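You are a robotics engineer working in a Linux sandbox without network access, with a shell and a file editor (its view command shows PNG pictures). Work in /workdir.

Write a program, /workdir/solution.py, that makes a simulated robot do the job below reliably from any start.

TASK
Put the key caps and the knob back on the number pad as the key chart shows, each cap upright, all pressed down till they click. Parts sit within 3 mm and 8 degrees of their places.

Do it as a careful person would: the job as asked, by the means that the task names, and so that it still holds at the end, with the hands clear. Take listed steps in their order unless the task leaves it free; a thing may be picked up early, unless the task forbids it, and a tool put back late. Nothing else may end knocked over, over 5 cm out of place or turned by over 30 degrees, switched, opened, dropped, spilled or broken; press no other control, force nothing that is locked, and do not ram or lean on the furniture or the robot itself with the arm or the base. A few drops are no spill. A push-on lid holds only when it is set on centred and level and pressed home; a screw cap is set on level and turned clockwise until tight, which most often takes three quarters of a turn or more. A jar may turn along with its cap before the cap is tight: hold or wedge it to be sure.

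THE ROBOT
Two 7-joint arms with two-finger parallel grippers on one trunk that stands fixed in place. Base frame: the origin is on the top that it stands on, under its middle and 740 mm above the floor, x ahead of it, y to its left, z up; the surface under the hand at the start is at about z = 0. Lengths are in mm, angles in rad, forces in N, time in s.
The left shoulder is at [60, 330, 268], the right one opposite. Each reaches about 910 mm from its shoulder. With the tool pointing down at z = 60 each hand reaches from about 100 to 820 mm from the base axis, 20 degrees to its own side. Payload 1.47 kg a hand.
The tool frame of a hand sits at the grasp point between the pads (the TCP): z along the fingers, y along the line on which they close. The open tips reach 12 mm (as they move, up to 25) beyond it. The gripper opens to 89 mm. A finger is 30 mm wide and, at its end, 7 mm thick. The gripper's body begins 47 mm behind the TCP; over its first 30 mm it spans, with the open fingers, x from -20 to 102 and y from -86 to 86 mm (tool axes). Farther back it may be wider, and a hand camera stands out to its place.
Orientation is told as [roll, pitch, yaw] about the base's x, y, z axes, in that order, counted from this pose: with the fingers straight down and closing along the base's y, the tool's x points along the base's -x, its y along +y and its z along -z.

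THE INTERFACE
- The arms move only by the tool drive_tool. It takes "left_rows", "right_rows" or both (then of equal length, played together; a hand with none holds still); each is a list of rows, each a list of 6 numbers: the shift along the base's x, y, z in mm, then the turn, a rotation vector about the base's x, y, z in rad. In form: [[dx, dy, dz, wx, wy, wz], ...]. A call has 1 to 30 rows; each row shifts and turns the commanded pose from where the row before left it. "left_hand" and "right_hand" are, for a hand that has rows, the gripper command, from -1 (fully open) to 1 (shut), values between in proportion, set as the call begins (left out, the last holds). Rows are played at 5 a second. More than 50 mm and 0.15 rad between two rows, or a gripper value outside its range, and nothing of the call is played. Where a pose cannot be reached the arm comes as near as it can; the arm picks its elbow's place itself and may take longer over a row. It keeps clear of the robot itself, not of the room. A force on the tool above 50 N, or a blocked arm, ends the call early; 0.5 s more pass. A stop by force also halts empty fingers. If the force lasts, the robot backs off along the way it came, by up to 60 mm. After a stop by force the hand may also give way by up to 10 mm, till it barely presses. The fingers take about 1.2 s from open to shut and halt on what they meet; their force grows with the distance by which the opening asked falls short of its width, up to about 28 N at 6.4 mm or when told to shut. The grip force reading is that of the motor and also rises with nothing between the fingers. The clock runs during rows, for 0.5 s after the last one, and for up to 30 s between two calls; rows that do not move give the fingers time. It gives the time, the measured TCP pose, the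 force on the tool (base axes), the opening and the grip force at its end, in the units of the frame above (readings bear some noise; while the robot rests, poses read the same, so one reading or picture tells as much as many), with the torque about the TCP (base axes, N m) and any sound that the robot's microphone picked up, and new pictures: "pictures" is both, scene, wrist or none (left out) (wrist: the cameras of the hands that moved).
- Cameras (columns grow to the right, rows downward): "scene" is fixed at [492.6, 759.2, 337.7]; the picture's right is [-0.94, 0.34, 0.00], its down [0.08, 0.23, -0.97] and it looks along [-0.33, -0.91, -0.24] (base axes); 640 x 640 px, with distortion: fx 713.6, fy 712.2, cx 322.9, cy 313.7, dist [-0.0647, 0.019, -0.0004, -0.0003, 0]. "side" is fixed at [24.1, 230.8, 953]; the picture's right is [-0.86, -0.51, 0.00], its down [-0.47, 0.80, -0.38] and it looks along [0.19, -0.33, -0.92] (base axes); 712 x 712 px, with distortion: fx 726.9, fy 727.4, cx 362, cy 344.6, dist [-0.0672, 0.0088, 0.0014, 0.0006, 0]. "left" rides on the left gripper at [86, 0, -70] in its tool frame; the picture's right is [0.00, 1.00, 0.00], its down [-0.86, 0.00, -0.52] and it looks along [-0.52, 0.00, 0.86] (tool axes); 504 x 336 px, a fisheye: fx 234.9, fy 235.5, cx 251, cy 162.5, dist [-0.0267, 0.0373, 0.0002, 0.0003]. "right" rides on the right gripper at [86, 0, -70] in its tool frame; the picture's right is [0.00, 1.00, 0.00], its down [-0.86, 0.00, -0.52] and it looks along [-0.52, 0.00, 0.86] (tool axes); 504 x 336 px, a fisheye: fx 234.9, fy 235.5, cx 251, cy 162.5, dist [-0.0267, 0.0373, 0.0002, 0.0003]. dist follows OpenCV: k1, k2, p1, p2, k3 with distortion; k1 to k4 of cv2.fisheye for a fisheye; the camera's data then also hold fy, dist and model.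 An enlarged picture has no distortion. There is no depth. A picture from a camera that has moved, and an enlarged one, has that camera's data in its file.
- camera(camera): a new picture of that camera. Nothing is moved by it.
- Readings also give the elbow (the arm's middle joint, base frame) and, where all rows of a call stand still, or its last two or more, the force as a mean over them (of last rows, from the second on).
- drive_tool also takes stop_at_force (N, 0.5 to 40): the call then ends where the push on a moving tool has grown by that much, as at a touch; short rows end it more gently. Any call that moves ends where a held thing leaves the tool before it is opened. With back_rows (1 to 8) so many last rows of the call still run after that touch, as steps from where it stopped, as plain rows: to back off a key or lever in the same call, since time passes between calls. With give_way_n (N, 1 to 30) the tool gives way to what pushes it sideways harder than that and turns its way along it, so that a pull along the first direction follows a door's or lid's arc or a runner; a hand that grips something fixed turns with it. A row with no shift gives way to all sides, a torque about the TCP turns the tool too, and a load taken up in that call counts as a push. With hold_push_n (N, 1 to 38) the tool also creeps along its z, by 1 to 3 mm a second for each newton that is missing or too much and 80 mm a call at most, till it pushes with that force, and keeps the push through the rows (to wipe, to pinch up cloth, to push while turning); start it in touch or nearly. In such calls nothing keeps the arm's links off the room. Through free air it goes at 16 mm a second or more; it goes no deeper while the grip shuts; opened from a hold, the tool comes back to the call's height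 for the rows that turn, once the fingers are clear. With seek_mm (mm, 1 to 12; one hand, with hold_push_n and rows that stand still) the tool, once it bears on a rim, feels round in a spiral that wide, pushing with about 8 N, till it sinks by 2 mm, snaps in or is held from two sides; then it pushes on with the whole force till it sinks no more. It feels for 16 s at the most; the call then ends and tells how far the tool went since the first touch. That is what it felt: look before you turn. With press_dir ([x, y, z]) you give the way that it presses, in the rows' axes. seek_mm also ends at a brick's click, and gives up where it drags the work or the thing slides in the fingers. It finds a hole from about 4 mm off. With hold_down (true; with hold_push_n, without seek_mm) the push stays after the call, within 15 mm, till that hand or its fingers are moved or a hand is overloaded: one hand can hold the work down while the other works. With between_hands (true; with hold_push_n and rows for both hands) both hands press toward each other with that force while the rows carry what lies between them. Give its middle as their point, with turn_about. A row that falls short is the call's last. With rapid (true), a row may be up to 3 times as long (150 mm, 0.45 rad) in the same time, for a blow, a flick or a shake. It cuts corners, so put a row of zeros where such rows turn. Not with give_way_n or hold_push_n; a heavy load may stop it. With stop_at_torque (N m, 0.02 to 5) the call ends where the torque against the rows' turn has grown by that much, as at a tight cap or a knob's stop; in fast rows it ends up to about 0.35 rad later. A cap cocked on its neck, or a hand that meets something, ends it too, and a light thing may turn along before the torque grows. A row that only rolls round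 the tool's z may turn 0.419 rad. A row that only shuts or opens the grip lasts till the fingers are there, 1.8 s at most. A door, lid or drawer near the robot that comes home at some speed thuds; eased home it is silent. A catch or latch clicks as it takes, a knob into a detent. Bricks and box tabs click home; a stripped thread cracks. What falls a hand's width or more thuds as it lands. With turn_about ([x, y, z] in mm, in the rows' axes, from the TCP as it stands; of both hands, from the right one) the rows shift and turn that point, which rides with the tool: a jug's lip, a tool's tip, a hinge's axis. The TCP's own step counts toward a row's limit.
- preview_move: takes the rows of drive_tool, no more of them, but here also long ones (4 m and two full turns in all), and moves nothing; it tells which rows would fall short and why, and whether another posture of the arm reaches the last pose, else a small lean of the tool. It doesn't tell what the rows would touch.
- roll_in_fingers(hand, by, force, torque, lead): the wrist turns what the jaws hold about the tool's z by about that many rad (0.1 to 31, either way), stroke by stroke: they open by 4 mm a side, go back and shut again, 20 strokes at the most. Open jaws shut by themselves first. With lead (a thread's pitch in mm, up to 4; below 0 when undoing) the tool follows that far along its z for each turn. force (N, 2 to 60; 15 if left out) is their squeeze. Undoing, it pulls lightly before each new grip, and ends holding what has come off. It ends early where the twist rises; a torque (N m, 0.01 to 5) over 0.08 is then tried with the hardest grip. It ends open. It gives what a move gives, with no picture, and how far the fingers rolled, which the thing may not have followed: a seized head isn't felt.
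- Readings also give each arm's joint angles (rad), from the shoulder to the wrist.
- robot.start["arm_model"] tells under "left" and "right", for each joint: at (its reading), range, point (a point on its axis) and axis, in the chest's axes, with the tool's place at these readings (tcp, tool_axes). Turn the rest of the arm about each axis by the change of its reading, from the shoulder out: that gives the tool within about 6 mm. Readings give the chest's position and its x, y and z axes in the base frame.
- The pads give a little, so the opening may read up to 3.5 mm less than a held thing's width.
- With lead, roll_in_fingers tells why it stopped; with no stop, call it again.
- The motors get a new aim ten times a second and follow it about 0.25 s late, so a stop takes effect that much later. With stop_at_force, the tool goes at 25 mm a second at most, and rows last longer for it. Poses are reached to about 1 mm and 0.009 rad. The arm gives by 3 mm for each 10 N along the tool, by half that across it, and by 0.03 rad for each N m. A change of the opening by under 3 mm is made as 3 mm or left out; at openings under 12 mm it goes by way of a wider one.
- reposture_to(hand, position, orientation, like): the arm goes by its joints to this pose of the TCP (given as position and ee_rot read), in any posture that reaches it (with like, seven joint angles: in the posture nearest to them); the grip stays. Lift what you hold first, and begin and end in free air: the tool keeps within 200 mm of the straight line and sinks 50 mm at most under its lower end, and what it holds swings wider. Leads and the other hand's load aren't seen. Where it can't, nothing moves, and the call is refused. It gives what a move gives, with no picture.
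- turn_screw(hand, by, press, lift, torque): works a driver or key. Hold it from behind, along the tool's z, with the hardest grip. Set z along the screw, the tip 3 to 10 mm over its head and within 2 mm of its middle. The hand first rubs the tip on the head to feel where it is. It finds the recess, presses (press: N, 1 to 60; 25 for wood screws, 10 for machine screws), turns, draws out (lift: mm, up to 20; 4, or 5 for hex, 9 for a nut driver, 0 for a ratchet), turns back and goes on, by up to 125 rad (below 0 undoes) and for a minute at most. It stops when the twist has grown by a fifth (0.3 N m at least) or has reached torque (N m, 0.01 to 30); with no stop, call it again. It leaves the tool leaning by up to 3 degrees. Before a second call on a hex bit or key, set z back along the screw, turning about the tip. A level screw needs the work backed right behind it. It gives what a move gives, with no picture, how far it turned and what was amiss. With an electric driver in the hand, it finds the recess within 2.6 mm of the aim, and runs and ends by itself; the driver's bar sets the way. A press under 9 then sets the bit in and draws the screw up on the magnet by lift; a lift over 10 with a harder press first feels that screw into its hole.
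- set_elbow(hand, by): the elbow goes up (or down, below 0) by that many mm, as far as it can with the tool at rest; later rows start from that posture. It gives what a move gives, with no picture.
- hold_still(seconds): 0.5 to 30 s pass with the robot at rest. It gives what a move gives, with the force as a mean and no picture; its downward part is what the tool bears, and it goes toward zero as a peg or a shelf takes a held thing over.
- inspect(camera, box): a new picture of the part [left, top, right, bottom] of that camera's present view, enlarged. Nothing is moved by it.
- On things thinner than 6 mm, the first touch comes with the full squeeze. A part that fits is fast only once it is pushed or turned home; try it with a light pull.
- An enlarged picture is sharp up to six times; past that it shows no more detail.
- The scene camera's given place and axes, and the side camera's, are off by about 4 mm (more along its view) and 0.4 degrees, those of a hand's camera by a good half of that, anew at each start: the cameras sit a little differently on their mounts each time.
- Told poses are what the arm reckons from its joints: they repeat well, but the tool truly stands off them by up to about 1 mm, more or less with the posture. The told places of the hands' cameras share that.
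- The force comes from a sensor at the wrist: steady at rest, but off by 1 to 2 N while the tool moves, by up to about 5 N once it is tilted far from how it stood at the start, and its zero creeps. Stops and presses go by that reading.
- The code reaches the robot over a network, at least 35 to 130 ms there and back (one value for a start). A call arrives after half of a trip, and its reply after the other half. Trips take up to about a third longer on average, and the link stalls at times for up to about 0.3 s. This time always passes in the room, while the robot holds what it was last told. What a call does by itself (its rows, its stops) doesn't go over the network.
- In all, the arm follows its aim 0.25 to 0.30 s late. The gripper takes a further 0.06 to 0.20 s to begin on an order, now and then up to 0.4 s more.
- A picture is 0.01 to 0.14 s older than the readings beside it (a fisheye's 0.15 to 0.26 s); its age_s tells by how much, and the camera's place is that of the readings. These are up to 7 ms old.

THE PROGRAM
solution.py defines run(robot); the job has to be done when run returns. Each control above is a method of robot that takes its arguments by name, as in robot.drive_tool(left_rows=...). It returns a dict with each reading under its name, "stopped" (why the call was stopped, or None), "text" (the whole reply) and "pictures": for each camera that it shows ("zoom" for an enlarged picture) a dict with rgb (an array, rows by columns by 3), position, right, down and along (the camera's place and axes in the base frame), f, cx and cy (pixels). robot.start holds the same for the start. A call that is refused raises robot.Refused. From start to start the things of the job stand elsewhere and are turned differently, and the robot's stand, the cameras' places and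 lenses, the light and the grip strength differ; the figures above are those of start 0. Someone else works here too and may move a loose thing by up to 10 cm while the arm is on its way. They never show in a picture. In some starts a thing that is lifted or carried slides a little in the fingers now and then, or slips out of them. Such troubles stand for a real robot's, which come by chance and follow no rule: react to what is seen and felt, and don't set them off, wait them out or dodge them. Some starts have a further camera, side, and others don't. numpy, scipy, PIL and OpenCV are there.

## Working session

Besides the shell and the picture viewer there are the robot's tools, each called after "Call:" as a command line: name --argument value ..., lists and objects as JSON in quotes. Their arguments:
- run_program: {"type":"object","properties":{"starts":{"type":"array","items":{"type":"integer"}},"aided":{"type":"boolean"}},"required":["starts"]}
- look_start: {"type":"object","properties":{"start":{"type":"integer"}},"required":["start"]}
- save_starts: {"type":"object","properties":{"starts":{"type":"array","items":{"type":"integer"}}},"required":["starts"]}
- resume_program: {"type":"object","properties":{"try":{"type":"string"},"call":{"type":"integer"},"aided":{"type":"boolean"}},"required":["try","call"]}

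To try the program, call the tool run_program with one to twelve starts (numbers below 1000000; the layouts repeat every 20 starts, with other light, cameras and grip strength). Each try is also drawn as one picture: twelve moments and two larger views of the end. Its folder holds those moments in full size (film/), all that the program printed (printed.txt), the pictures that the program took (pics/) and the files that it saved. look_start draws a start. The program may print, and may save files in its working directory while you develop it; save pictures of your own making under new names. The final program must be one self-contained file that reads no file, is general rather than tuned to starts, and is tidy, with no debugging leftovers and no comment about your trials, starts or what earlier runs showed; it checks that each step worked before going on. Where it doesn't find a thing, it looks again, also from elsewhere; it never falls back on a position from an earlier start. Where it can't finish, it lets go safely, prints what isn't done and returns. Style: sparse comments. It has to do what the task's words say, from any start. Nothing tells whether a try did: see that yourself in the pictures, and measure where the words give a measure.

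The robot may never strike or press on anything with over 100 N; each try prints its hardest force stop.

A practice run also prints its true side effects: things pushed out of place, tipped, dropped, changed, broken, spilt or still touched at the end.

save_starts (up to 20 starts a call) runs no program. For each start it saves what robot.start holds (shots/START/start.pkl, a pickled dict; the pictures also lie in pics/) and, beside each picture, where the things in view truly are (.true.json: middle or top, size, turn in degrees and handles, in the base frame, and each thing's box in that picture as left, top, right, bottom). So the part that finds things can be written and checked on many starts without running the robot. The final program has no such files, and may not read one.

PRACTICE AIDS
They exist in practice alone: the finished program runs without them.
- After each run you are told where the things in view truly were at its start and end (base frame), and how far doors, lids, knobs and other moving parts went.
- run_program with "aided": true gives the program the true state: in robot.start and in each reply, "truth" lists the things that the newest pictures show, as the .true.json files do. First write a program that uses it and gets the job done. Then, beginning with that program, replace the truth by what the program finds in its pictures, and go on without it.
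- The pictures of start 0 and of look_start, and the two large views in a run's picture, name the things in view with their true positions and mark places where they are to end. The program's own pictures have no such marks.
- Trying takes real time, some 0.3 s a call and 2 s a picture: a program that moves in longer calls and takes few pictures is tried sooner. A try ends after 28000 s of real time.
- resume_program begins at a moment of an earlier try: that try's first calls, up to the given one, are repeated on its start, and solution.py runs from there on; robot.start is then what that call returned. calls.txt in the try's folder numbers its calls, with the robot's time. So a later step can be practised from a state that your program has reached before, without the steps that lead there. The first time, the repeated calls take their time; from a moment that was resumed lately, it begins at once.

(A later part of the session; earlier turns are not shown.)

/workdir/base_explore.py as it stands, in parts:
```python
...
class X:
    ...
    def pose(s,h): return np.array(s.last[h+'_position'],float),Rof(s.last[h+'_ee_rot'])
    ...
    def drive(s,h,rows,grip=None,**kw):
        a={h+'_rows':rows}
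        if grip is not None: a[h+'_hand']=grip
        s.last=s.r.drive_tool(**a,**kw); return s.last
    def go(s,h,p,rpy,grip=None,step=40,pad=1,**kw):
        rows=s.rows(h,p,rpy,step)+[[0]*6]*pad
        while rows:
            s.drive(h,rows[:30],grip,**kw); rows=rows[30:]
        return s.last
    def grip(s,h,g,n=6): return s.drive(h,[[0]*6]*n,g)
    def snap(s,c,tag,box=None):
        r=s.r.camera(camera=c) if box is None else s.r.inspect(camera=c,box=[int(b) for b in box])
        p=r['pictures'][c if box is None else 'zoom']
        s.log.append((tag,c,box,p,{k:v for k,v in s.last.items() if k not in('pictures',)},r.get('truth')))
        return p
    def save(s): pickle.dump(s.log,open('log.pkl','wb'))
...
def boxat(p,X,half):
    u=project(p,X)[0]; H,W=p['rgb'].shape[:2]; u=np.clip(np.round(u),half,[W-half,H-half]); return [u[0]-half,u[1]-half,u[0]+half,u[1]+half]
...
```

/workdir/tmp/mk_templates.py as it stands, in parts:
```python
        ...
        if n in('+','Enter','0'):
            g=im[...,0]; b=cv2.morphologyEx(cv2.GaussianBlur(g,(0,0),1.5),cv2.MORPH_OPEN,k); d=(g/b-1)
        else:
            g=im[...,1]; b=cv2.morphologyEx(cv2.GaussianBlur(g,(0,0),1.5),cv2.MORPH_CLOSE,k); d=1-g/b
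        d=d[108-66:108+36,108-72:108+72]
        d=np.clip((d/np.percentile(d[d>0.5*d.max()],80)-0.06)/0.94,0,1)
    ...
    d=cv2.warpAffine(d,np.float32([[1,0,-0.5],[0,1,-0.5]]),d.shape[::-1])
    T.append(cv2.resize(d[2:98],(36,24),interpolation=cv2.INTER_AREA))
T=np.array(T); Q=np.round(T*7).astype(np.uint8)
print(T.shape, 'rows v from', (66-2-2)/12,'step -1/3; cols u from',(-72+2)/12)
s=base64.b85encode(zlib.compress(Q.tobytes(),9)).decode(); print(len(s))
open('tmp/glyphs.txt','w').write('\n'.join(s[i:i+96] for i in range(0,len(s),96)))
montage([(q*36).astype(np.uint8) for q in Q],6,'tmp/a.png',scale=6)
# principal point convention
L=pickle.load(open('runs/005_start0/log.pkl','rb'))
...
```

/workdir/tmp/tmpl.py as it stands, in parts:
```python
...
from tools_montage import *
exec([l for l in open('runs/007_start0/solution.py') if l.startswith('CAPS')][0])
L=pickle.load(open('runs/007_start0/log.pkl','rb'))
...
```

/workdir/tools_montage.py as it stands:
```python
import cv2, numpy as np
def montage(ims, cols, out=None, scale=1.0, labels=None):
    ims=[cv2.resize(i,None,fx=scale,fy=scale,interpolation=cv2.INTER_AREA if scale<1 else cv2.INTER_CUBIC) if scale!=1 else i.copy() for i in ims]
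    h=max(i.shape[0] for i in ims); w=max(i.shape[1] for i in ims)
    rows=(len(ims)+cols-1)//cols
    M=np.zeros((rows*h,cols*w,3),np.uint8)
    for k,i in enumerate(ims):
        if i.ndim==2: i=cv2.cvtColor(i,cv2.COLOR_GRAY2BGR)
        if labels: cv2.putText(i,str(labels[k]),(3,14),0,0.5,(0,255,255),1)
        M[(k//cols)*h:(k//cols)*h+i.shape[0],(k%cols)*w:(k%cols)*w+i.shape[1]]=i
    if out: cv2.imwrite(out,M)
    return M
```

View /workdir/tmp/a.png

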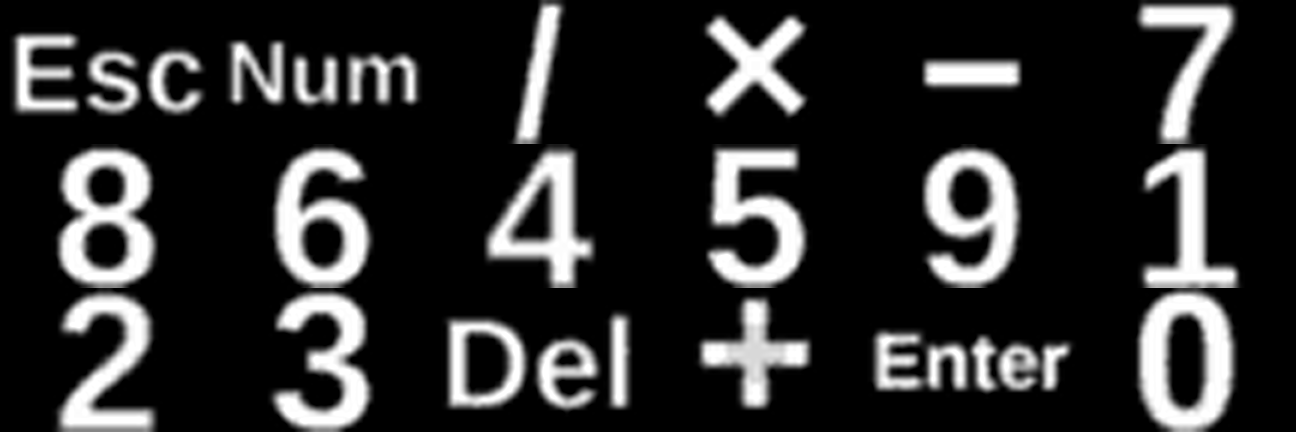

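```bash
cd /workdir; python3 - <<'E'
s=open('tmp/mk_templates.py').read()
s=s.replace("names=[","out['6'],out['9']=out['9'],out['6']\nnames=[")
s=s.replace("(37,37)","(49,49)").replace("d=(g/b-1)","d=g-b")
s=s.replace("d=d[108-66:108+36,108-72:108+72]","d=d[108-70:108+40,108-72:108+72]").replace("d[2:98],(36,24)","d[2:106],(36,26)").replace("(66-2-2)","(70-2-2)")
s=s[:s.index('# principal point')]
open('tmp/mk_templates.py','w').write(s)
E
python3 tmp/mk_templates.py
cat > lib1.py <<'E'
import base64, zlib, pickle
import cv2, numpy as np
from scipy.optimize import least_squares
from scipy.spatial.transform import Rotation
GLYPHS = """@@GLYPHS@@"""
NAMES = ['Esc','Num','/','x','-','7','8','9','4','5','6','1','2','3','Del','+','Enter','0']
LONG = ('+','Enter','0')
PITCH=19.2
CELLS=[(0,3.15625),(0,2),(1,2),(2,2),(3,2),(0,1),(1,1),(2,1),(0,0),(1,0),(2,0),(0,-1),(1,-1),(2,-1),(2,-2),(3,0.5),(3,-1.5),(0.5,-2)]
SLOT={n:np.array([(c-1.5)*PITCH,r*PITCH]) for n,(c,r) in zip(NAMES,CELLS)}
SLOT['knob']=np.array([1.5*PITCH,3.15625*PITCH])
RES=6
def rotz(a):
    c,s=np.cos(a),np.sin(a); return np.array([[c,-s,0],[s,c,0],[0,0,1.]])
def rotv(w): return Rotation.from_rotvec(w).as_matrix()
def turn(R): return Rotation.from_matrix(R).as_rotvec()
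def wrap(a): return (a+np.pi)%(2*np.pi)-np.pi
def grid(hx,hy,res):
    u,v=np.meshgrid(np.arange(-round(hx*res),round(hx*res)+1)/res,-np.arange(-round(hy*res),round(hy*res)+1)/res)
    return np.stack([u,v,0*u],-1)
class View:
    def __init__(s,pic,mount=np.zeros(6)):
        s.pic=pic; s.rgb=pic['rgb']
        R=np.array([pic['right'],pic['down'],pic['along']]).T
        s.pos=pic['position']+R@mount[:3]; s.R=R@rotv(mount[3:])
        s.f=np.array([pic['f'],pic.get('fy',pic['f'])]); s.c=np.array([pic['cx'],pic['cy']])
    def project(s,X):
        c=(np.asarray(X,float)-s.pos)@s.R
        if s.pic.get('model')=='fisheye':
            r=np.linalg.norm(c[...,:2],axis=-1,keepdims=True)+1e-9; t=np.arctan2(r,c[...,2:]); k=s.pic['dist']
            return c[...,:2]/r*t*(1+k[0]*t**2+k[1]*t**4+k[2]*t**6+k[3]*t**8)*s.f+s.c
        return c[...,:2]/np.maximum(c[...,2:],1e-3)*s.f+s.c
    def sample(s,X):
        u=s.project(X).astype(np.float32)
        return cv2.remap(s.rgb,u[...,0],u[...,1],cv2.INTER_LINEAR).astype(np.float32)
    def sees(s,X,m=0):
        u=s.project(X); return np.all((u>=m)&(u<=np.array(s.rgb.shape[1::-1])-1-m),axis=-1)
FACE=grid(9,9,RES)
INNER=(abs(FACE[...,0])<=6)&(abs(FACE[...,1])<=6.2)
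def templates():
    raw=np.frombuffer(zlib.decompress(base64.b85decode(''.join(GLYPHS.split()))),np.uint8).reshape(len(NAMES),26,36)/7
    u,v=FACE[...,0],FACE[...,1]
    bar=np.clip((4.2-abs(u))*RES+0.5,0,1)*np.clip((0.63-abs(v+4.76))*RES+0.5,0,1)
    out={}
    for n,g in zip(NAMES,raw):
        t=cv2.remap(g.astype(np.float32),(u*3+17.5).astype(np.float32),((5.5-v)*3).astype(np.float32),cv2.INTER_CUBIC)
        out[n]=(t+cv2.GaussianBlur(bar,(0,0),0.6)*(1 if n in LONG else 0.87)).astype(np.float32)
    return out
TEMPLATE=templates()
def ink(rgb,teal,res):
    k=cv2.getStructuringElement(cv2.MORPH_ELLIPSE,(int(3.6*res)|1,)*2)
    g=np.ascontiguousarray(rgb[...,0 if teal else 1]); soft=cv2.GaussianBlur(g,(0,0),0.25*res)
    if teal:
        b=cv2.morphologyEx(soft,cv2.MORPH_OPEN,k); G=cv2.morphologyEx(cv2.GaussianBlur(np.ascontiguousarray(rgb[...,1]),(0,0),0.25*res),cv2.MORPH_OPEN,k)
        return (g-b)/(G+4)
    b=cv2.morphologyEx(soft,cv2.MORPH_CLOSE,k); return (b-g)/(b+4)
def fit_legend(view,name,R,t,sigma,blurs=(0.8,0.5,0.3,0.3,0.2,0.2,0.2)):
    """6-dof pose of a cap's top face; sigma is the prior spread about R, t"""
    X=FACE[INNER]; total=np.zeros(6); W=1/np.asarray(sigma,float)
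    for b in blurs:
        I=cv2.GaussianBlur(ink(view.sample(FACE@R.T+t),name in LONG,RES),(0,0),b*RES)
        T=cv2.GaussianBlur(TEMPLATE[name],(0,0),b*RES)
        i=I[INNER]-I[INNER].mean(); m=T[INNER]-T[INNER].mean()
        score=i@m/(np.linalg.norm(i)*np.linalg.norm(m)+1e-9)
        if score<0.1: return R,t,0.
        gain=np.linalg.norm(m)/np.linalg.norm(i)
        gy,gx=np.gradient((T+I*gain)/2,1/RES); gx,gy=gx[INNER],-gy[INNER]
        ray=X-(view.pos-t)@R
        g=np.stack([gx,gy,-(gx*ray[:,0]+gy*ray[:,1])/ray[:,2]],1)
        J=np.c_[g,np.cross(X,g)]; J-=J.mean(0); J-=np.outer(m,m@J)/(m@m)
        r=m-i*gain; w=1/(3*np.sqrt(np.mean(r**2))+0.02)/ (b*RES)
        d=np.linalg.solve(J.T@J*w*w+np.diag(W*W),J.T@r*w*w-W*W*total)
        total+=d; t=t+R@d[:3]; R=R@rotv(d[3:])
    return R,t,score
def shift_legend(view,name,R,t,reach):
    G=grid(9+reach,9+reach,3)
    I=cv2.GaussianBlur(ink(view.sample(G@R.T+t),name in LONG,3),(0,0),0.8)
    T=cv2.GaussianBlur(TEMPLATE[name],(0,0),2)[18:-18:2,18:-18:2]
    s=cv2.matchTemplate(I,T,cv2.TM_CCOEFF_NORMED)[9:-9,9:-9]
    y,x=np.unravel_index(np.argmax(s),s.shape)
    return t+R@G[y+27,x+27],s.max()
STEM_Z=19.8
def stem_at(view,R,t,reach):
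    G=grid(reach+4,reach+4,5); rgb=cv2.GaussianBlur(view.sample(G@R.T+t),(0,0),1)
    red=(rgb[...,0]-np.maximum(rgb[...,1],rgb[...,2]))/(rgb[...,0]+12)
    n,lab,st,ce=cv2.connectedComponentsWithStats((red>0.36).astype(np.uint8))
    best=None
    for k in range(1,n):
        c=G[lab==k].mean(0)
        if 7<st[k,4]/25<40 and max(st[k,2:4])<45 and abs(c).max()<reach and (best is None or np.linalg.norm(c)<np.linalg.norm(best)): best=c
    return None if best is None else t+R@best
def fit_pad(view,pad,seated=(),skip=(),top=30,reach=4):
    R=rotz(pad[3]); pts=[]
    for n in NAMES:
        if n in skip: continue
        X=np.r_[SLOT[n],top if n in seated else STEM_Z]; t=pad[:3]+R@X
        if not view.sees(t,25): continue
        if n in seated:
            t2,s=shift_legend(view,n,R,t,reach)
            if s<0.5: continue
            _,p,s=fit_legend(view,n,R,t2,[2,2,1e-3,1e-4,1e-4,0.02])
            if s>0.85: pts.append((n,X,p))
        else:
            p=stem_at(view,R,t,reach)
            if p is not None: pts.append((n,X,p))
    X=np.array([p[1] for p in pts]); P=np.array([p[2] for p in pts]); D=P-view.pos
    def res(v):
        W=X@rotz(v[3]).T+v[:3]
        return np.r_[((W-view.pos)[:,:2]-D[:,:2]*((W-view.pos)[:,2:]/D[:,2:])).ravel(),(v[2]-pad[2])*0.1]
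    r=least_squares(res,pad,loss='cauchy',f_scale=0.2)
    return r.x,[(p[0],np.round(e,2)) for p,e in zip(pts,r.fun[:-1].reshape(-1,2))]
E
cat > build1.sh <<'E'
python3 - "$@" <<'P'
import sys
s=open('lib1.py').read().replace('@@GLYPHS@@',open('tmp/glyphs.txt').read())
open('lib1g.py','w').write(s)
if len(sys.argv)>1: open('solution.py','w').write(open('base_explore.py').read()+s+open(sys.argv[1]).read())
P
E
sh build1.sh; cat > tmp/t.py <<'E'
import sys; sys.path.insert(0,'.')
from lib1g import *
from base_explore import Rof
np.set_printoptions(precision=2,suppress=True,linewidth=150)
L=pickle.load(open('runs/005_start0/log.pkl','rb'))
cal=pickle.load(open('tmp/ba.pkl','rb'))[0][:6]*[1,1,1,1e-3,1e-3,1e-3]
for l in L[33:41]:
    v=View(l[3],cal); t=np.array([212,-106,13.6]); R=rotz(-np.pi/2)
    if l[0]=='heldup': t[2]+=67
    t,s=shift_legend(v,'Num',R,t,4)
    R,t,s=fit_legend(v,'Num',R,t,[3,3,3,.2,.2,.2])
    print(l[0],t,np.degrees(turn(R@rotz(np.pi/2))),round(s,3),l[4]['right_position'])
for l in L[:32]:
    if l[0][:3]=='pad':
        p,r=fit_pad(View(l[3],cal),np.array([267.8,3.2,0,-np.pi/2])); print(l[0],p[:3],round(np.degrees(p[3]),2),len(r),np.abs([e for n,e in r]).max())
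E
python3 tmp/t.py
```

```text
(18, 26, 36) rows v from 5.5 step -1/3; cols u from -5.833333333333333
2250
cap [ 211.75 -105.23   14.03] [ 0.14 -0.22 -1.62] 0.991 [239.8, -107.6, 59.9]
held37.5 [ 213.14 -104.51   13.27] [-0.93 -0.1  -0.11] 0.949 [211.6, -106.5, 38.7]
held36 [ 211.95 -105.23   14.56] [ 0.12  1.06 -0.16] 0.944 [211.6, -106.7, 36.3]
held34 [ 211.98 -105.38   14.64] [ 0.52  0.09 -0.56] 0.971 [212.7, -106.8, 34.1]
held31 [ 211.85 -106.     14.53] [0.52 0.52 0.52] 0.971 [211.5, -107.5, 30.5]
held28 [ 212.16 -105.24   14.5 ] [ 0.39  0.07 -0.25] 0.979 [212.1, -106.3, 28.0]
held26 [ 212.1  -106.72   14.4 ] [0.46 0.15 0.31] 0.981 [211.4, -107.7, 26.2]
heldup [ 210.93 -105.88   81.47] [ 0.28  0.75 -0.08] 0.968 [211.8, -107.0, 100.3]
pad [267.94   2.87  -0.13] -89.87 18 0.1
padfar [268.09   2.91  -0.57] -89.88 6 0.08
padnear [268.02   2.94  -0.21] -89.86 7 0.03
pad [267.83   3.09   0.13] -89.89 18 0.15
padfar [267.83   3.14  -0.26] -89.87 8 0.04
padnear [267.95   3.13  -0.42] -89.89 7 0.04
pad [267.84   2.82  -0.23] -89.84 18 0.1
padfar [267.83   2.92  -0.55] -89.89 9 0.03
padnear [267.9    2.95  -0.75] -89.82 8 0.03
pad [267.96   3.29   0.4 ] -89.84 18 0.16
padfar [268.02   3.35  -0.09] -89.78 7 0.08
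padnear [267.95   3.48   0.19] -89.82 6 0.05
pad [268.02   3.29  -0.17] -89.83 18 0.18
padfar [267.91   3.36  -0.35] -89.83 5 0.03
padnear [267.76   3.41  -0.75] -89.91 7 0.08
pad [267.55   3.8    0.19] -89.82 8 0.17
padfar [267.36   3.46  -0.05] -89.71 4 0.04
padnear [267.31   3.77  -0.33] -89.63 4 0.05
pad [267.52   3.44   0.39] -89.81 14 0.08
padfar [267.57   3.47   0.05] -89.79 10 0.06
padnear [267.76   3.5   -0.21] -89.81 11 0.05
pad [267.97   3.39  -0.33] -89.86 18 0.2
padfar [268.12   3.35  -0.83] -89.93 8 0.07
padnear [268.05   3.27  -0.87] -89.86 6 0.05
```

```bash
cd /workdir; cat > exp_common.py <<'E'
np.set_printoptions(precision=2,suppress=True,linewidth=170)
CAL=np.array([-0.25,0.24,-1.62,5.29e-3,-2.5e-3,6.38e-3])
CAPS={'1':(382,23,171.5),'Esc':(373,-104,-57.3),'knob':(426,-71,0),'+':(419,-153,-92.8),'-':(357,-170,-174),'Enter':(328.5,-220,-88.3),'0':(243,-218,-121.4),'5':(193,-187,11.2),'3':(191,-140,169.2),'Num':(212,-105,-91.7),'7':(142.5,-122.5,10.9),'9':(164,-7,-62.7),'2':(109,13.5,-156.4),'4':(76,70,100.2),'Del':(165.5,60.5,20.2),'6':(241,235,-177.3),'8':(274.5,161.5,171.7),'/':(313,159,163.7),'x':(367,192.4,-114.2)}
PAD=np.array([267.8,3.2,0,-np.pi/2+0.002])
def g_of(gap): return 1-2*gap/88.7
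class E(X):
    h='right'
    def extra(s):
        t=s.last['text'].split('\n')
        return [l for l in t if not l.startswith(('left_','right_','clock','chest','right joints','left joints'))]
    def st(s,tag):
        l=s.last; h=s.h
        print(tag,l[h+'_position'],l[h+'_ee_rot'],'F',l.get(h+'_mean force',l[h+'_force']),'gap',l[h+'_finger_gap'],[e[:90] for e in s.extra()])
    def zoom(s,X,half,tag):
        p,R=s.pose(s.h); pic=dict(s.r.start['pictures'][s.h],position=p+R@[86,0,-70],right=R@[0,1,0],down=R@[-0.8548,0,-0.519],along=R@[-0.519,0,0.8548])
        return View(s.snap(s.h,tag,boxat(pic,X,half)),CAL)
    def to(s,p,yaw,**k):
        y0=s.last[s.h+'_ee_rot'][2]
        return s.go(s.h,p,[0,0,yaw],**k)
    def step(s,d,n=1,still=2,**k): return s.drive(s.h,[list(map(float,np.r_[d,0,0,0]/n))]*n+[[0]*6]*still,**k)
    def pick(s,n,k,depth):
        c=CAPS[n]; yaw=wrap(np.radians(c[2])+np.pi/2+k*np.pi/2)
        p=s.pose(s.h)[0]; s.to([p[0],p[1],max(p[2],85)],s.last[s.h+'_ee_rot'][2],pad=0)
        s.to([c[0],c[1],85],yaw,grip=g_of(28)); s.to([c[0],c[1],39-depth],yaw); s.grip(s.h,1,4); s.st('grasp '+n)
        p,R=s.pose(s.h); s.rel=(R.T@rotz(np.radians(c[2])),np.array([0,0,25.-depth]))
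        s.step([0,0,45],3); s.k=k; s.n=n
    def held(s):
        p,R=s.pose(s.h); Rc=R@s.rel[0]; t=p+R@s.rel[1]
        v=s.zoom(t,42,'held'); t,sc=shift_legend(v,s.n,Rc,t,4)
        Rc,t,sc=fit_legend(v,s.n,Rc,t,[3,3,3,.2,.2,.2]); s.rel=(R.T@Rc,R.T@(t-p))
        print('held',s.rel[1],np.degrees(turn(rotz(-PAD[3])@Rc)),round(sc,3))
    def hover(s,n,seated=(),top=30,off=(0,0)):
        yaw=wrap(PAD[3]+np.pi/2+s.k*np.pi/2); T=PAD[:3]+rotz(PAD[3])@np.r_[SLOT[n],0]
        s.to([T[0],T[1],53+s.rel[1][2]],yaw,pad=2); s.held()
        v=s.zoom(T+[0,0,25],80,'pad'); pad,r=fit_pad(v,PAD,seated,top=top); print('pad',pad,len(r),np.abs([e for n,e in r]).max())
        s.pad=pad; s.T=pad[:3]+rotz(pad[3])@np.r_[SLOT[n]+off,0]
    def bottom(s):
        p,R=s.pose(s.h); return p+R@(s.rel[1]+s.rel[0]@[0,0,-14.])
    def align(s,z):
        d=np.r_[s.T[:2],z+s.T[2]]-s.bottom(); s.step(d,2); print('align',z,s.bottom()-s.T)
    def begin(s):
        s.go('left',[400,450,350],[0,0,0.8])
        s.go(s.h,[330,-100,300],[0,0,-0.5])
        s.last=s.r.reposture_to(hand=s.h,position=[300,-100,150],orientation=[0,0,-0.5],like=[0.3,-0.5,0.5,2.6,0.3,0.85,-1.7]); s.st('reposture'); print(s.last['right_joint angles'])
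E
cat > exp1.py <<'E'
def run(robot):
    x=E(robot); x.begin()
    cmd=x.pose(x.h)[0]
    for d in [[0,0,-10],[0,0,-10],[0.3,0,0],[0.3,0,0],[0.3,0,0],[-0.3,0,0],[-0.3,0,0],[-0.3,0,0],[-0.3,0,0],[0,0.4,0],[0,0.4,0],[0,0.4,0],[0,-0.4,0],[0,-0.4,0],[0,-0.4,0],[0,0,-3],[0.3,0,-3],[-0.3,0,-3],[0,0.3,-3],[0,-0.3,-3],[0,0,3],[0,0,3]]:
        p0=x.pose(x.h)[0]; x.step(d); cmd=cmd+d; print(d,x.pose(x.h)[0]-p0,x.pose(x.h)[0]-cmd,x.last['right_ee_rot'])
    for n,k,depth in [('Num',0,9),('3',0,5)]:
        x.pick(n,k,depth); x.hover(n); x.align(30); x.align(25)
        s=robot.start['pictures']['scene']
        for i in range(22):
            x.step([0,0,-1.0]); x.st('%.1f'%(x.bottom()-x.T)[2])
            if i in(4,8,21): x.snap('scene','side',boxat(s,x.T+[0,0,25],54))
            if 'click' in x.last['text'] or x.last['right_force'][2]>30: break
        x.snap('scene','side',boxat(s,x.T+[0,0,25],54))
        x.step([0,0,x.last['right_force'][2]*0.3]); x.st('eased'); x.held()
        x.grip(x.h,g_of(26),3); x.st('open'); x.step([0,0,30],2)
        v=x.zoom(x.T+[0,0,30],42,'seated'); R,t,sc=fit_legend(v,n,rotz(PAD[3]),x.T+[0,0,30],[3,3,3,.2,.2,.2]); print('seated',t-x.T,np.degrees(turn(rotz(-x.pad[3])@R)),sc)
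        x.snap('scene','side',boxat(s,x.T+[0,0,25],54))
    x.save()
E
cat exp_common.py exp1.py > tmp/e.py; sh build1.sh tmp/e.py
```

```text
(no output)
```

Call:
run_program --starts '[0]'

```text
start 0: the program ran to its end; ended at 116 s after 101 calls; force stops 0; side effects: none; picture: runs/008_start0/film.png
truly, at the start (base frame, mm): number pad middle [274.0, 2.0, 15.0], turned -90.0 degrees; volume knob middle [426.0, -72.0, 9.0], turned 124.0 degrees; key cap middle [373.0, -105.0, 7.0], turned -57.0 degrees; key cap middle [212.0, -107.0, 7.0], turned -91.0 degrees; key cap middle [313.0, 157.0, 7.0], turned 164.0 degrees; key cap middle [367.0, 191.0, 7.0], turned -114.0 degrees; key cap middle [358.0, -172.0, 7.0], turned -174.0 degrees; key cap middle [142.0, -123.0, 7.0], turned 11.0 degrees; key cap middle [275.0, 159.0, 7.0], turned 172.0 degrees; key cap middle [164.0, -8.0, 7.0], turned -62.0 degrees; long key cap middle [419.0, -154.0, 7.0], turned -93.0 degrees; key cap middle [76.0, 69.0, 7.0], turned 100.0 degrees; key cap middle [194.0, -188.0, 7.0], turned 11.0 degrees; key cap middle [241.0, 233.0, 7.0], turned -177.0 degrees; key cap middle [382.0, 22.0, 7.0], turned 172.0 degrees; key cap middle [109.0, 12.0, 7.0], turned -156.0 degrees
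truly, at the end (base frame, mm): number pad middle [274.0, 2.0, 15.0], turned -90.0 degrees; volume knob middle [426.0, -72.0, 9.0], turned 124.0 degrees; key cap middle [373.0, -105.0, 7.0], turned -57.0 degrees; key cap middle [306.0, 31.0, 25.0], turned -90.0 degrees; key cap middle [313.0, 157.0, 7.0], turned 164.0 degrees; key cap middle [367.0, 191.0, 7.0], turned -114.0 degrees; key cap middle [358.0, -172.0, 7.0], turned -174.0 degrees; key cap middle [142.0, -123.0, 7.0], turned 11.0 degrees; key cap middle [275.0, 159.0, 7.0], turned 172.0 degrees; key cap middle [164.0, -8.0, 7.0], turned -62.0 degrees; long key cap middle [419.0, -154.0, 7.0], turned -93.0 degrees; key cap middle [76.0, 69.0, 7.0], turned 100.0 degrees; key cap middle [194.0, -188.0, 7.0], turned 11.0 degrees; key cap middle [241.0, 233.0, 7.0], turned -177.0 degrees; key cap middle [382.0, 22.0, 7.0], turned 172.0 degrees; key cap middle [109.0, 12.0, 7.0], turned -156.0 degrees
, 25.0] gap 16.0 []
18.7 [306.3, 31.0, 47.7] [-0.004, 0.0, 0.0] F [-7.77, -10.18, 27.29] gap 16.0 []
18.7 [306.3, 31.1, 47.7] [-0.005, 0.0, 0.0] F [-8.33, -11.07, 29.62] gap 16.0 []
18.7 [306.3, 31.1, 47.7] [-0.005, 0.002, 0.0] F [-8.95, -12.08, 32.06] gap 16.0 []
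eased [306.3, 31.0, 47.7] [-0.004, 0.0, 0.0] F [-3.13, -3.74, 10.97] gap 16.0 []
held [ 1.    1.48 15.52] [-0.91  0.08 -0.36] 0.967
open [306.3, 30.9, 47.7] [0.0, 0.0, 0.0] F [-0.24, -0.22, 0.63] gap 25.9 []
seated [-0.38  0.12 32.13] [-0.02  0.2  -0.36] 0.99148506
grasp 3 [190.2, -139.9, 34.8] [0.0, 0.002, -1.757] F [-0.08, -0.33, 0.31] gap 14.8 []
held [-1.87  1.32 20.15] [-0.43  0.15 -0.17] 0.971
pad [267.64   3.14  -0.08  -1.57] 7 0.04
align 30 [-0.39 -0.26 30.93]
align 25 [-0.49  0.14 24.23]
23.1 [246.5, -7.4, 57.2] [0.0, 0.0, 0.002] F [0.0, -0.12, 0.35] gap 14.8 []
23.2 [246.5, -7.5, 57.3] [0.0, 0.0, 0.002] F [-0.04, -0.17, 0.3] gap 14.8 []
22.0 [246.3, -7.6, 56.1] [0.0, 0.0, 0.002] F [-0.27, -0.36, 0.14] gap 14.8 []
20.7 [246.6, -7.4, 54.8] [-0.001, 0.0, 0.002] F [-0.16, -0.68, 0.13] gap 14.8 []
19.7 [246.7, -7.5, 53.8] [0.0, 0.0, 0.002] F [-0.09, -0.91, 0.58] gap 14.8 []
19.6 [246.7, -7.5, 53.7] [0.0, 0.0, 0.002] F [-0.48, -1.39, 2.85] gap 14.8 []
19.6 [246.7, -7.4, 53.7] [-0.001, 0.0, 0.002] F [-1.13, -2.46, 5.45] gap 14.8 []
19.5 [246.7, -7.4, 53.6] [-0.001, 0.0, 0.002] F [-1.78, -3.46, 8.14] gap 14.8 []
18.6 [246.3, -7.6, 52.7] [-0.001, 0.0, 0.002] F [-2.26, -4.17, 9.92] gap 14.8 ['heard: snap']
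18.6 [246.2, -7.6, 52.7] [-0.001, 0.0, 0.002] F [-2.46, -4.62, 11.29] gap 14.8 []
18.6 [246.3, -7.6, 52.7] [-0.004, 0.0, 0.002] F [-3.08, -5.56, 13.9] gap 14.8 []
18.6 [246.3, -7.5, 52.7] [-0.004, 0.0, 0.002] F [-3.7, -6.62, 16.52] gap 14.8 []
18.6 [246.3, -7.5, 52.7] [-0.004, 0.0, 0.002] F [-4.32, -7.65, 19.13] gap 14.8 []
18.6 [246.3, -7.5, 52.7] [-0.004, 0.0, 0.002] F [-4.95, -8.68, 21.75] gap 14.8 []
18.6 [246.3, -7.5, 52.7] [-0.004, 0.002, 0.002] F [-7.41, -9.16, 24.71] gap 14.8 []
18.6 [246.3, -7.4, 52.7] [-0.005, 0.0, 0.002] F [-6.48, -10.71, 26.96] gap 14.8 []
18.6 [246.3, -7.4, 52.7] [-0.004, 0.002, 0.002] F [-8.77, -11.34, 29.91] gap 14.8 []
18.5 [246.3, -7.4, 52.6] [-0.005, 0.0, 0.002] F [-7.74, -12.77, 32.11] gap 14.8 []
eased [246.3, -7.6, 52.7] [-0.002, 0.0, 0.002] F [-1.45, -2.64, 6.46] gap 14.8 []
held [-1.84  1.39 20.22] [-1.01 -0.2   0.08] 0.976
open [246.2, -7.7, 52.6] [0.0, 0.0, 0.002] F [0.1, -0.41, 0.41] gap 25.6 []
seated [-0.29  0.06 32.17] [-0.37  0.17 -0.16] 0.9959465
```

```bash
cd /workdir; cat runs/008*/printed.txt; cat > show.py <<'E'
import sys,pickle,glob
from tools_montage import *
L=pickle.load(open(glob.glob('runs/%03d*/log.pkl'%int(sys.argv[1]))[0],'rb'))
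k=[i for i,l in enumerate(L) if len(sys.argv)<5 or l[0] in sys.argv[4].split(',')]
montage([cv2.resize(L[i][3]['rgb'][...,::-1],(int(sys.argv[3]),)*2) for i in k],int(sys.argv[2]),'tmp/a.png',labels=[str(i)+L[i][0] for i in k])
E
python3 show.py 8 4 400
```

```text
reposture [299.5, -100.4, 149.6] [0.0, 0.0, -0.501] F [-0.4, -0.5, -0.2] gap 88.7 []
[0.508, -0.374, 0.255, 2.641, 0.12, 0.867, -1.974]
[0, 0, -10] [ 0.5  0.1 -9.8] [0.5 0.1 0.2] [0.0, 0.0, -0.501]
[0, 0, -10] [ -0.1   0.  -10. ] [0.4 0.1 0.2] [0.0, 0.0, -0.501]
[0.3, 0, 0] [0.  0.  0.1] [0.1 0.1 0.3] [0.0, 0.0, -0.501]
[0.3, 0, 0] [0. 0. 0.] [-0.2  0.1  0.3] [0.0, 0.0, -0.501]
[0.3, 0, 0] [ 1.2 -0.2  0. ] [ 0.7 -0.1  0.3] [0.0, 0.0, -0.501]
[-0.3, 0, 0] [-0.1  0.   0. ] [ 0.9 -0.1  0.3] [0.0, 0.0, -0.501]
[-0.3, 0, 0] [-0.9  0.1  0.1] [0.3 0.  0.4] [0.0, 0.0, -0.501]
[-0.3, 0, 0] [0. 0. 0.] [0.6 0.  0.4] [0.0, 0.0, -0.501]
[-0.3, 0, 0] [0. 0. 0.] [0.9 0.  0.4] [0.0, 0.0, -0.501]
[0, 0.4, 0] [0. 0. 0.] [ 0.9 -0.4  0.4] [0.0, 0.0, -0.501]
[0, 0.4, 0] [-0.5  1.4 -0.3] [0.4 0.6 0.1] [0.0, 0.0, -0.501]
[0, 0.4, 0] [0.  0.  0.1] [0.4 0.2 0.2] [0.0, 0.0, -0.501]
[0, -0.4, 0] [ 0.   0.  -0.1] [0.4 0.6 0.1] [0.0, 0.0, -0.501]
[0, -0.4, 0] [0.  0.  0.1] [0.4 1.  0.2] [0.0, 0.0, -0.501]
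[0, -0.4, 0] [ 0.5 -1.3 -0.3] [ 0.9  0.1 -0.1] [0.0, 0.0, -0.501]
[0, 0, -3] [ 0.1  0.3 -2.4] [1.  0.4 0.5] [0.0, 0.0, -0.501]
[0.3, 0, -3] [-0.2  0.  -2.9] [0.5 0.4 0.6] [0.0, 0.0, -0.501]
[-0.3, 0, -3] [-0.1 -0.2 -3.3] [0.7 0.2 0.3] [0.0, 0.0, -0.501]
[0, 0.3, -3] [-0.4  0.6 -2.7] [0.3 0.5 0.6] [0.0, 0.0, -0.501]
[0, -0.3, -3] [ 0.  -0.1 -3.1] [0.3 0.7 0.5] [0.0, 0.0, -0.501]
[0, 0, 3] [0.4 0.1 3.1] [0.7 0.8 0.6] [0.0, 0.0, -0.501]
[0, 0, 3] [-0.3 -0.4  2.7] [0.4 0.4 0.3] [0.0, 0.0, -0.501]
grasp Num [212.5, -105.0, 29.8] [0.002, -0.003, -0.028] F [-0.18, -0.27, 0.24] gap 16.0 []
held [ 0.75  1.38 15.42] [-0.67  0.08 -0.41] 0.968
pad [267.15   3.05  -0.44  -1.57] 9 0.11
align 30 [ 0.15 -0.3  30.42]
align 25 [ 0.05 -0.2  25.12]
24.1 [306.6, 30.2, 53.1] [0.002, 0.001, -0.002] F [-0.02, -0.07, 0.25] gap 16.0 []
23.3 [306.6, 30.3, 52.3] [0.002, 0.001, -0.002] F [-0.05, -0.23, 0.06] gap 16.0 []
22.0 [306.7, 30.4, 51.0] [0.002, 0.001, -0.002] F [0.1, -0.5, 0.08] gap 16.0 []
21.3 [306.4, 30.4, 50.3] [0.004, 0.001, -0.002] F [-0.2, -0.05, 0.24] gap 16.0 []
20.0 [306.3, 30.5, 49.0] [0.004, 0.001, -0.002] F [-0.68, -0.12, 0.46] gap 16.0 []
19.8 [306.3, 30.7, 48.8] [0.004, 0.001, -0.002] F [-0.97, -0.54, 2.55] gap 16.0 []
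19.7 [306.3, 31.0, 48.7] [0.004, 0.001, -0.002] F [-1.35, -1.14, 5.49] gap 16.0 []
19.7 [306.3, 31.0, 48.7] [0.004, 0.001, -0.002] F [-1.36, -1.03, 5.45] gap 16.0 []
19.6 [306.3, 31.0, 48.6] [0.002, 0.001, -0.002] F [-2.07, -2.46, 8.09] gap 16.0 []
19.5 [306.3, 31.0, 48.5] [0.002, 0.001, -0.002] F [-2.67, -3.37, 10.33] gap 16.0 []
18.6 [306.3, 30.8, 47.6] [0.002, 0.0, -0.002] F [-3.15, -3.55, 10.69] gap 16.0 ['heard: snap']
18.6 [306.3, 30.8, 47.6] [0.002, 0.001, -0.002] F [-3.78, -4.51, 13.2] gap 16.0 []
18.7 [306.3, 30.8, 47.7] [0.0, 0.001, -0.002] F [-4.48, -5.49, 15.61] gap 16.0 []
18.7 [306.3, 30.9, 47.7] [0.0, 0.0, -0.002] F [-5.12, -6.44, 18.0] gap 16.0 []
18.7 [306.3, 30.9, 47.7] [0.0, 0.0, -0.002] F [-5.78, -7.38, 20.36] gap 16.0 []
18.7 [306.3, 30.9, 47.7] [0.0, 0.0, -0.002] F [-6.41, -8.33, 22.76] gap 16.0 []
18.7 [306.3, 31.0, 47.7] [-0.004, 0.0, 0.0] F [-7.31, -9.26, 25.0] gap 16.0 []
18.7 [306.3, 31.0, 47.7] [-0.004, 0.0, 0.0] F [-7.77, -10.18, 27.29] gap 16.0 []
18.7 [306.3, 31.1, 47.7] [-0.005, 0.0, 0.0] F [-8.33, -11.07, 29.62] gap 16.0 []
18.7 [306.3, 31.1, 47.7] [-0.005, 0.002, 0.0] F [-8.95, -12.08, 32.06] gap 16.0 []
eased [306.3, 31.0, 47.7] [-0.004, 0.0, 0.0] F [-3.13, -3.74, 10.97] gap 16.0 []
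held [ 1.    1.48 15.52] [-0.91  0.08 -0.36] 0.967
open [306.3, 30.9, 47.7] [0.0, 0.0, 0.0] F [-0.24, -0.22, 0.63] gap 25.9 []
seated [-0.38  0.12 32.13] [-0.02  0.2  -0.36] 0.99148506
grasp 3 [190.2, -139.9, 34.8] [0.0, 0.002, -1.757] F [-0.08, -0.33, 0.31] gap 14.8 []
held [-1.87  1.32 20.15] [-0.43  0.15 -0.17] 0.971
pad [267.64   3.14  -0.08  -1.57] 7 0.04
align 30 [-0.39 -0.26 30.93]
align 25 [-0.49  0.14 24.23]
23.1 [246.5, -7.4, 57.2] [0.0, 0.0, 0.002] F [0.0, -0.12, 0.35] gap 14.8 []
23.2 [246.5, -7.5, 57.3] [0.0, 0.0, 0.002] F [-0.04, -0.17, 0.3] gap 14.8 []
22.0 [246.3, -7.6, 56.1] [0.0, 0.0, 0.002] F [-0.27, -0.36, 0.14] gap 14.8 []
20.7 [246.6, -7.4, 54.8] [-0.001, 0.0, 0.002] F [-0.16, -0.68, 0.13] gap 14.8 []
19.7 [246.7, -7.5, 53.8] [0.0, 0.0, 0.002] F [-0.09, -0.91, 0.58] gap 14.8 []
19.6 [246.7, -7.5, 53.7] [0.0, 0.0, 0.002] F [-0.48, -1.39, 2.85] gap 14.8 []
19.6 [246.7, -7.4, 53.7] [-0.001, 0.0, 0.002] F [-1.13, -2.46, 5.45] gap 14.8 []
19.5 [246.7, -7.4, 53.6] [-0.001, 0.0, 0.002] F [-1.78, -3.46, 8.14] gap 14.8 []
18.6 [246.3, -7.6, 52.7] [-0.001, 0.0, 0.002] F [-2.26, -4.17, 9.92] gap 14.8 ['heard: snap']
18.6 [246.2, -7.6, 52.7] [-0.001, 0.0, 0.002] F [-2.46, -4.62, 11.29] gap 14.8 []
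18.6 [246.3, -7.6, 52.7] [-0.004, 0.0, 0.002] F [-3.08, -5.56, 13.9] gap 14.8 []
18.6 [246.3, -7.5, 52.7] [-0.004, 0.0, 0.002] F [-3.7, -6.62, 16.52] gap 14.8 []
18.6 [246.3, -7.5, 52.7] [-0.004, 0.0, 0.002] F [-4.32, -7.65, 19.13] gap 14.8 []
18.6 [246.3, -7.5, 52.7] [-0.004, 0.0, 0.002] F [-4.95, -8.68, 21.75] gap 14.8 []
18.6 [246.3, -7.5, 52.7] [-0.004, 0.002, 0.002] F [-7.41, -9.16, 24.71] gap 14.8 []
18.6 [246.3, -7.4, 52.7] [-0.005, 0.0, 0.002] F [-6.48, -10.71, 26.96] gap 14.8 []
18.6 [246.3, -7.4, 52.7] [-0.004, 0.002, 0.002] F [-8.77, -11.34, 29.91] gap 14.8 []
18.5 [246.3, -7.4, 52.6] [-0.005, 0.0, 0.002] F [-7.74, -12.77, 32.11] gap 14.8 []
eased [246.3, -7.6, 52.7] [-0.002, 0.0, 0.002] F [-1.45, -2.64, 6.46] gap 14.8 []
held [-1.84  1.39 20.22] [-1.01 -0.2   0.08] 0.976
open [246.2, -7.7, 52.6] [0.0, 0.0, 0.002] F [0.1, -0.41, 0.41] gap 25.6 []
seated [-0.29  0.06 32.17] [-0.37  0.17 -0.16] 0.9959465
```

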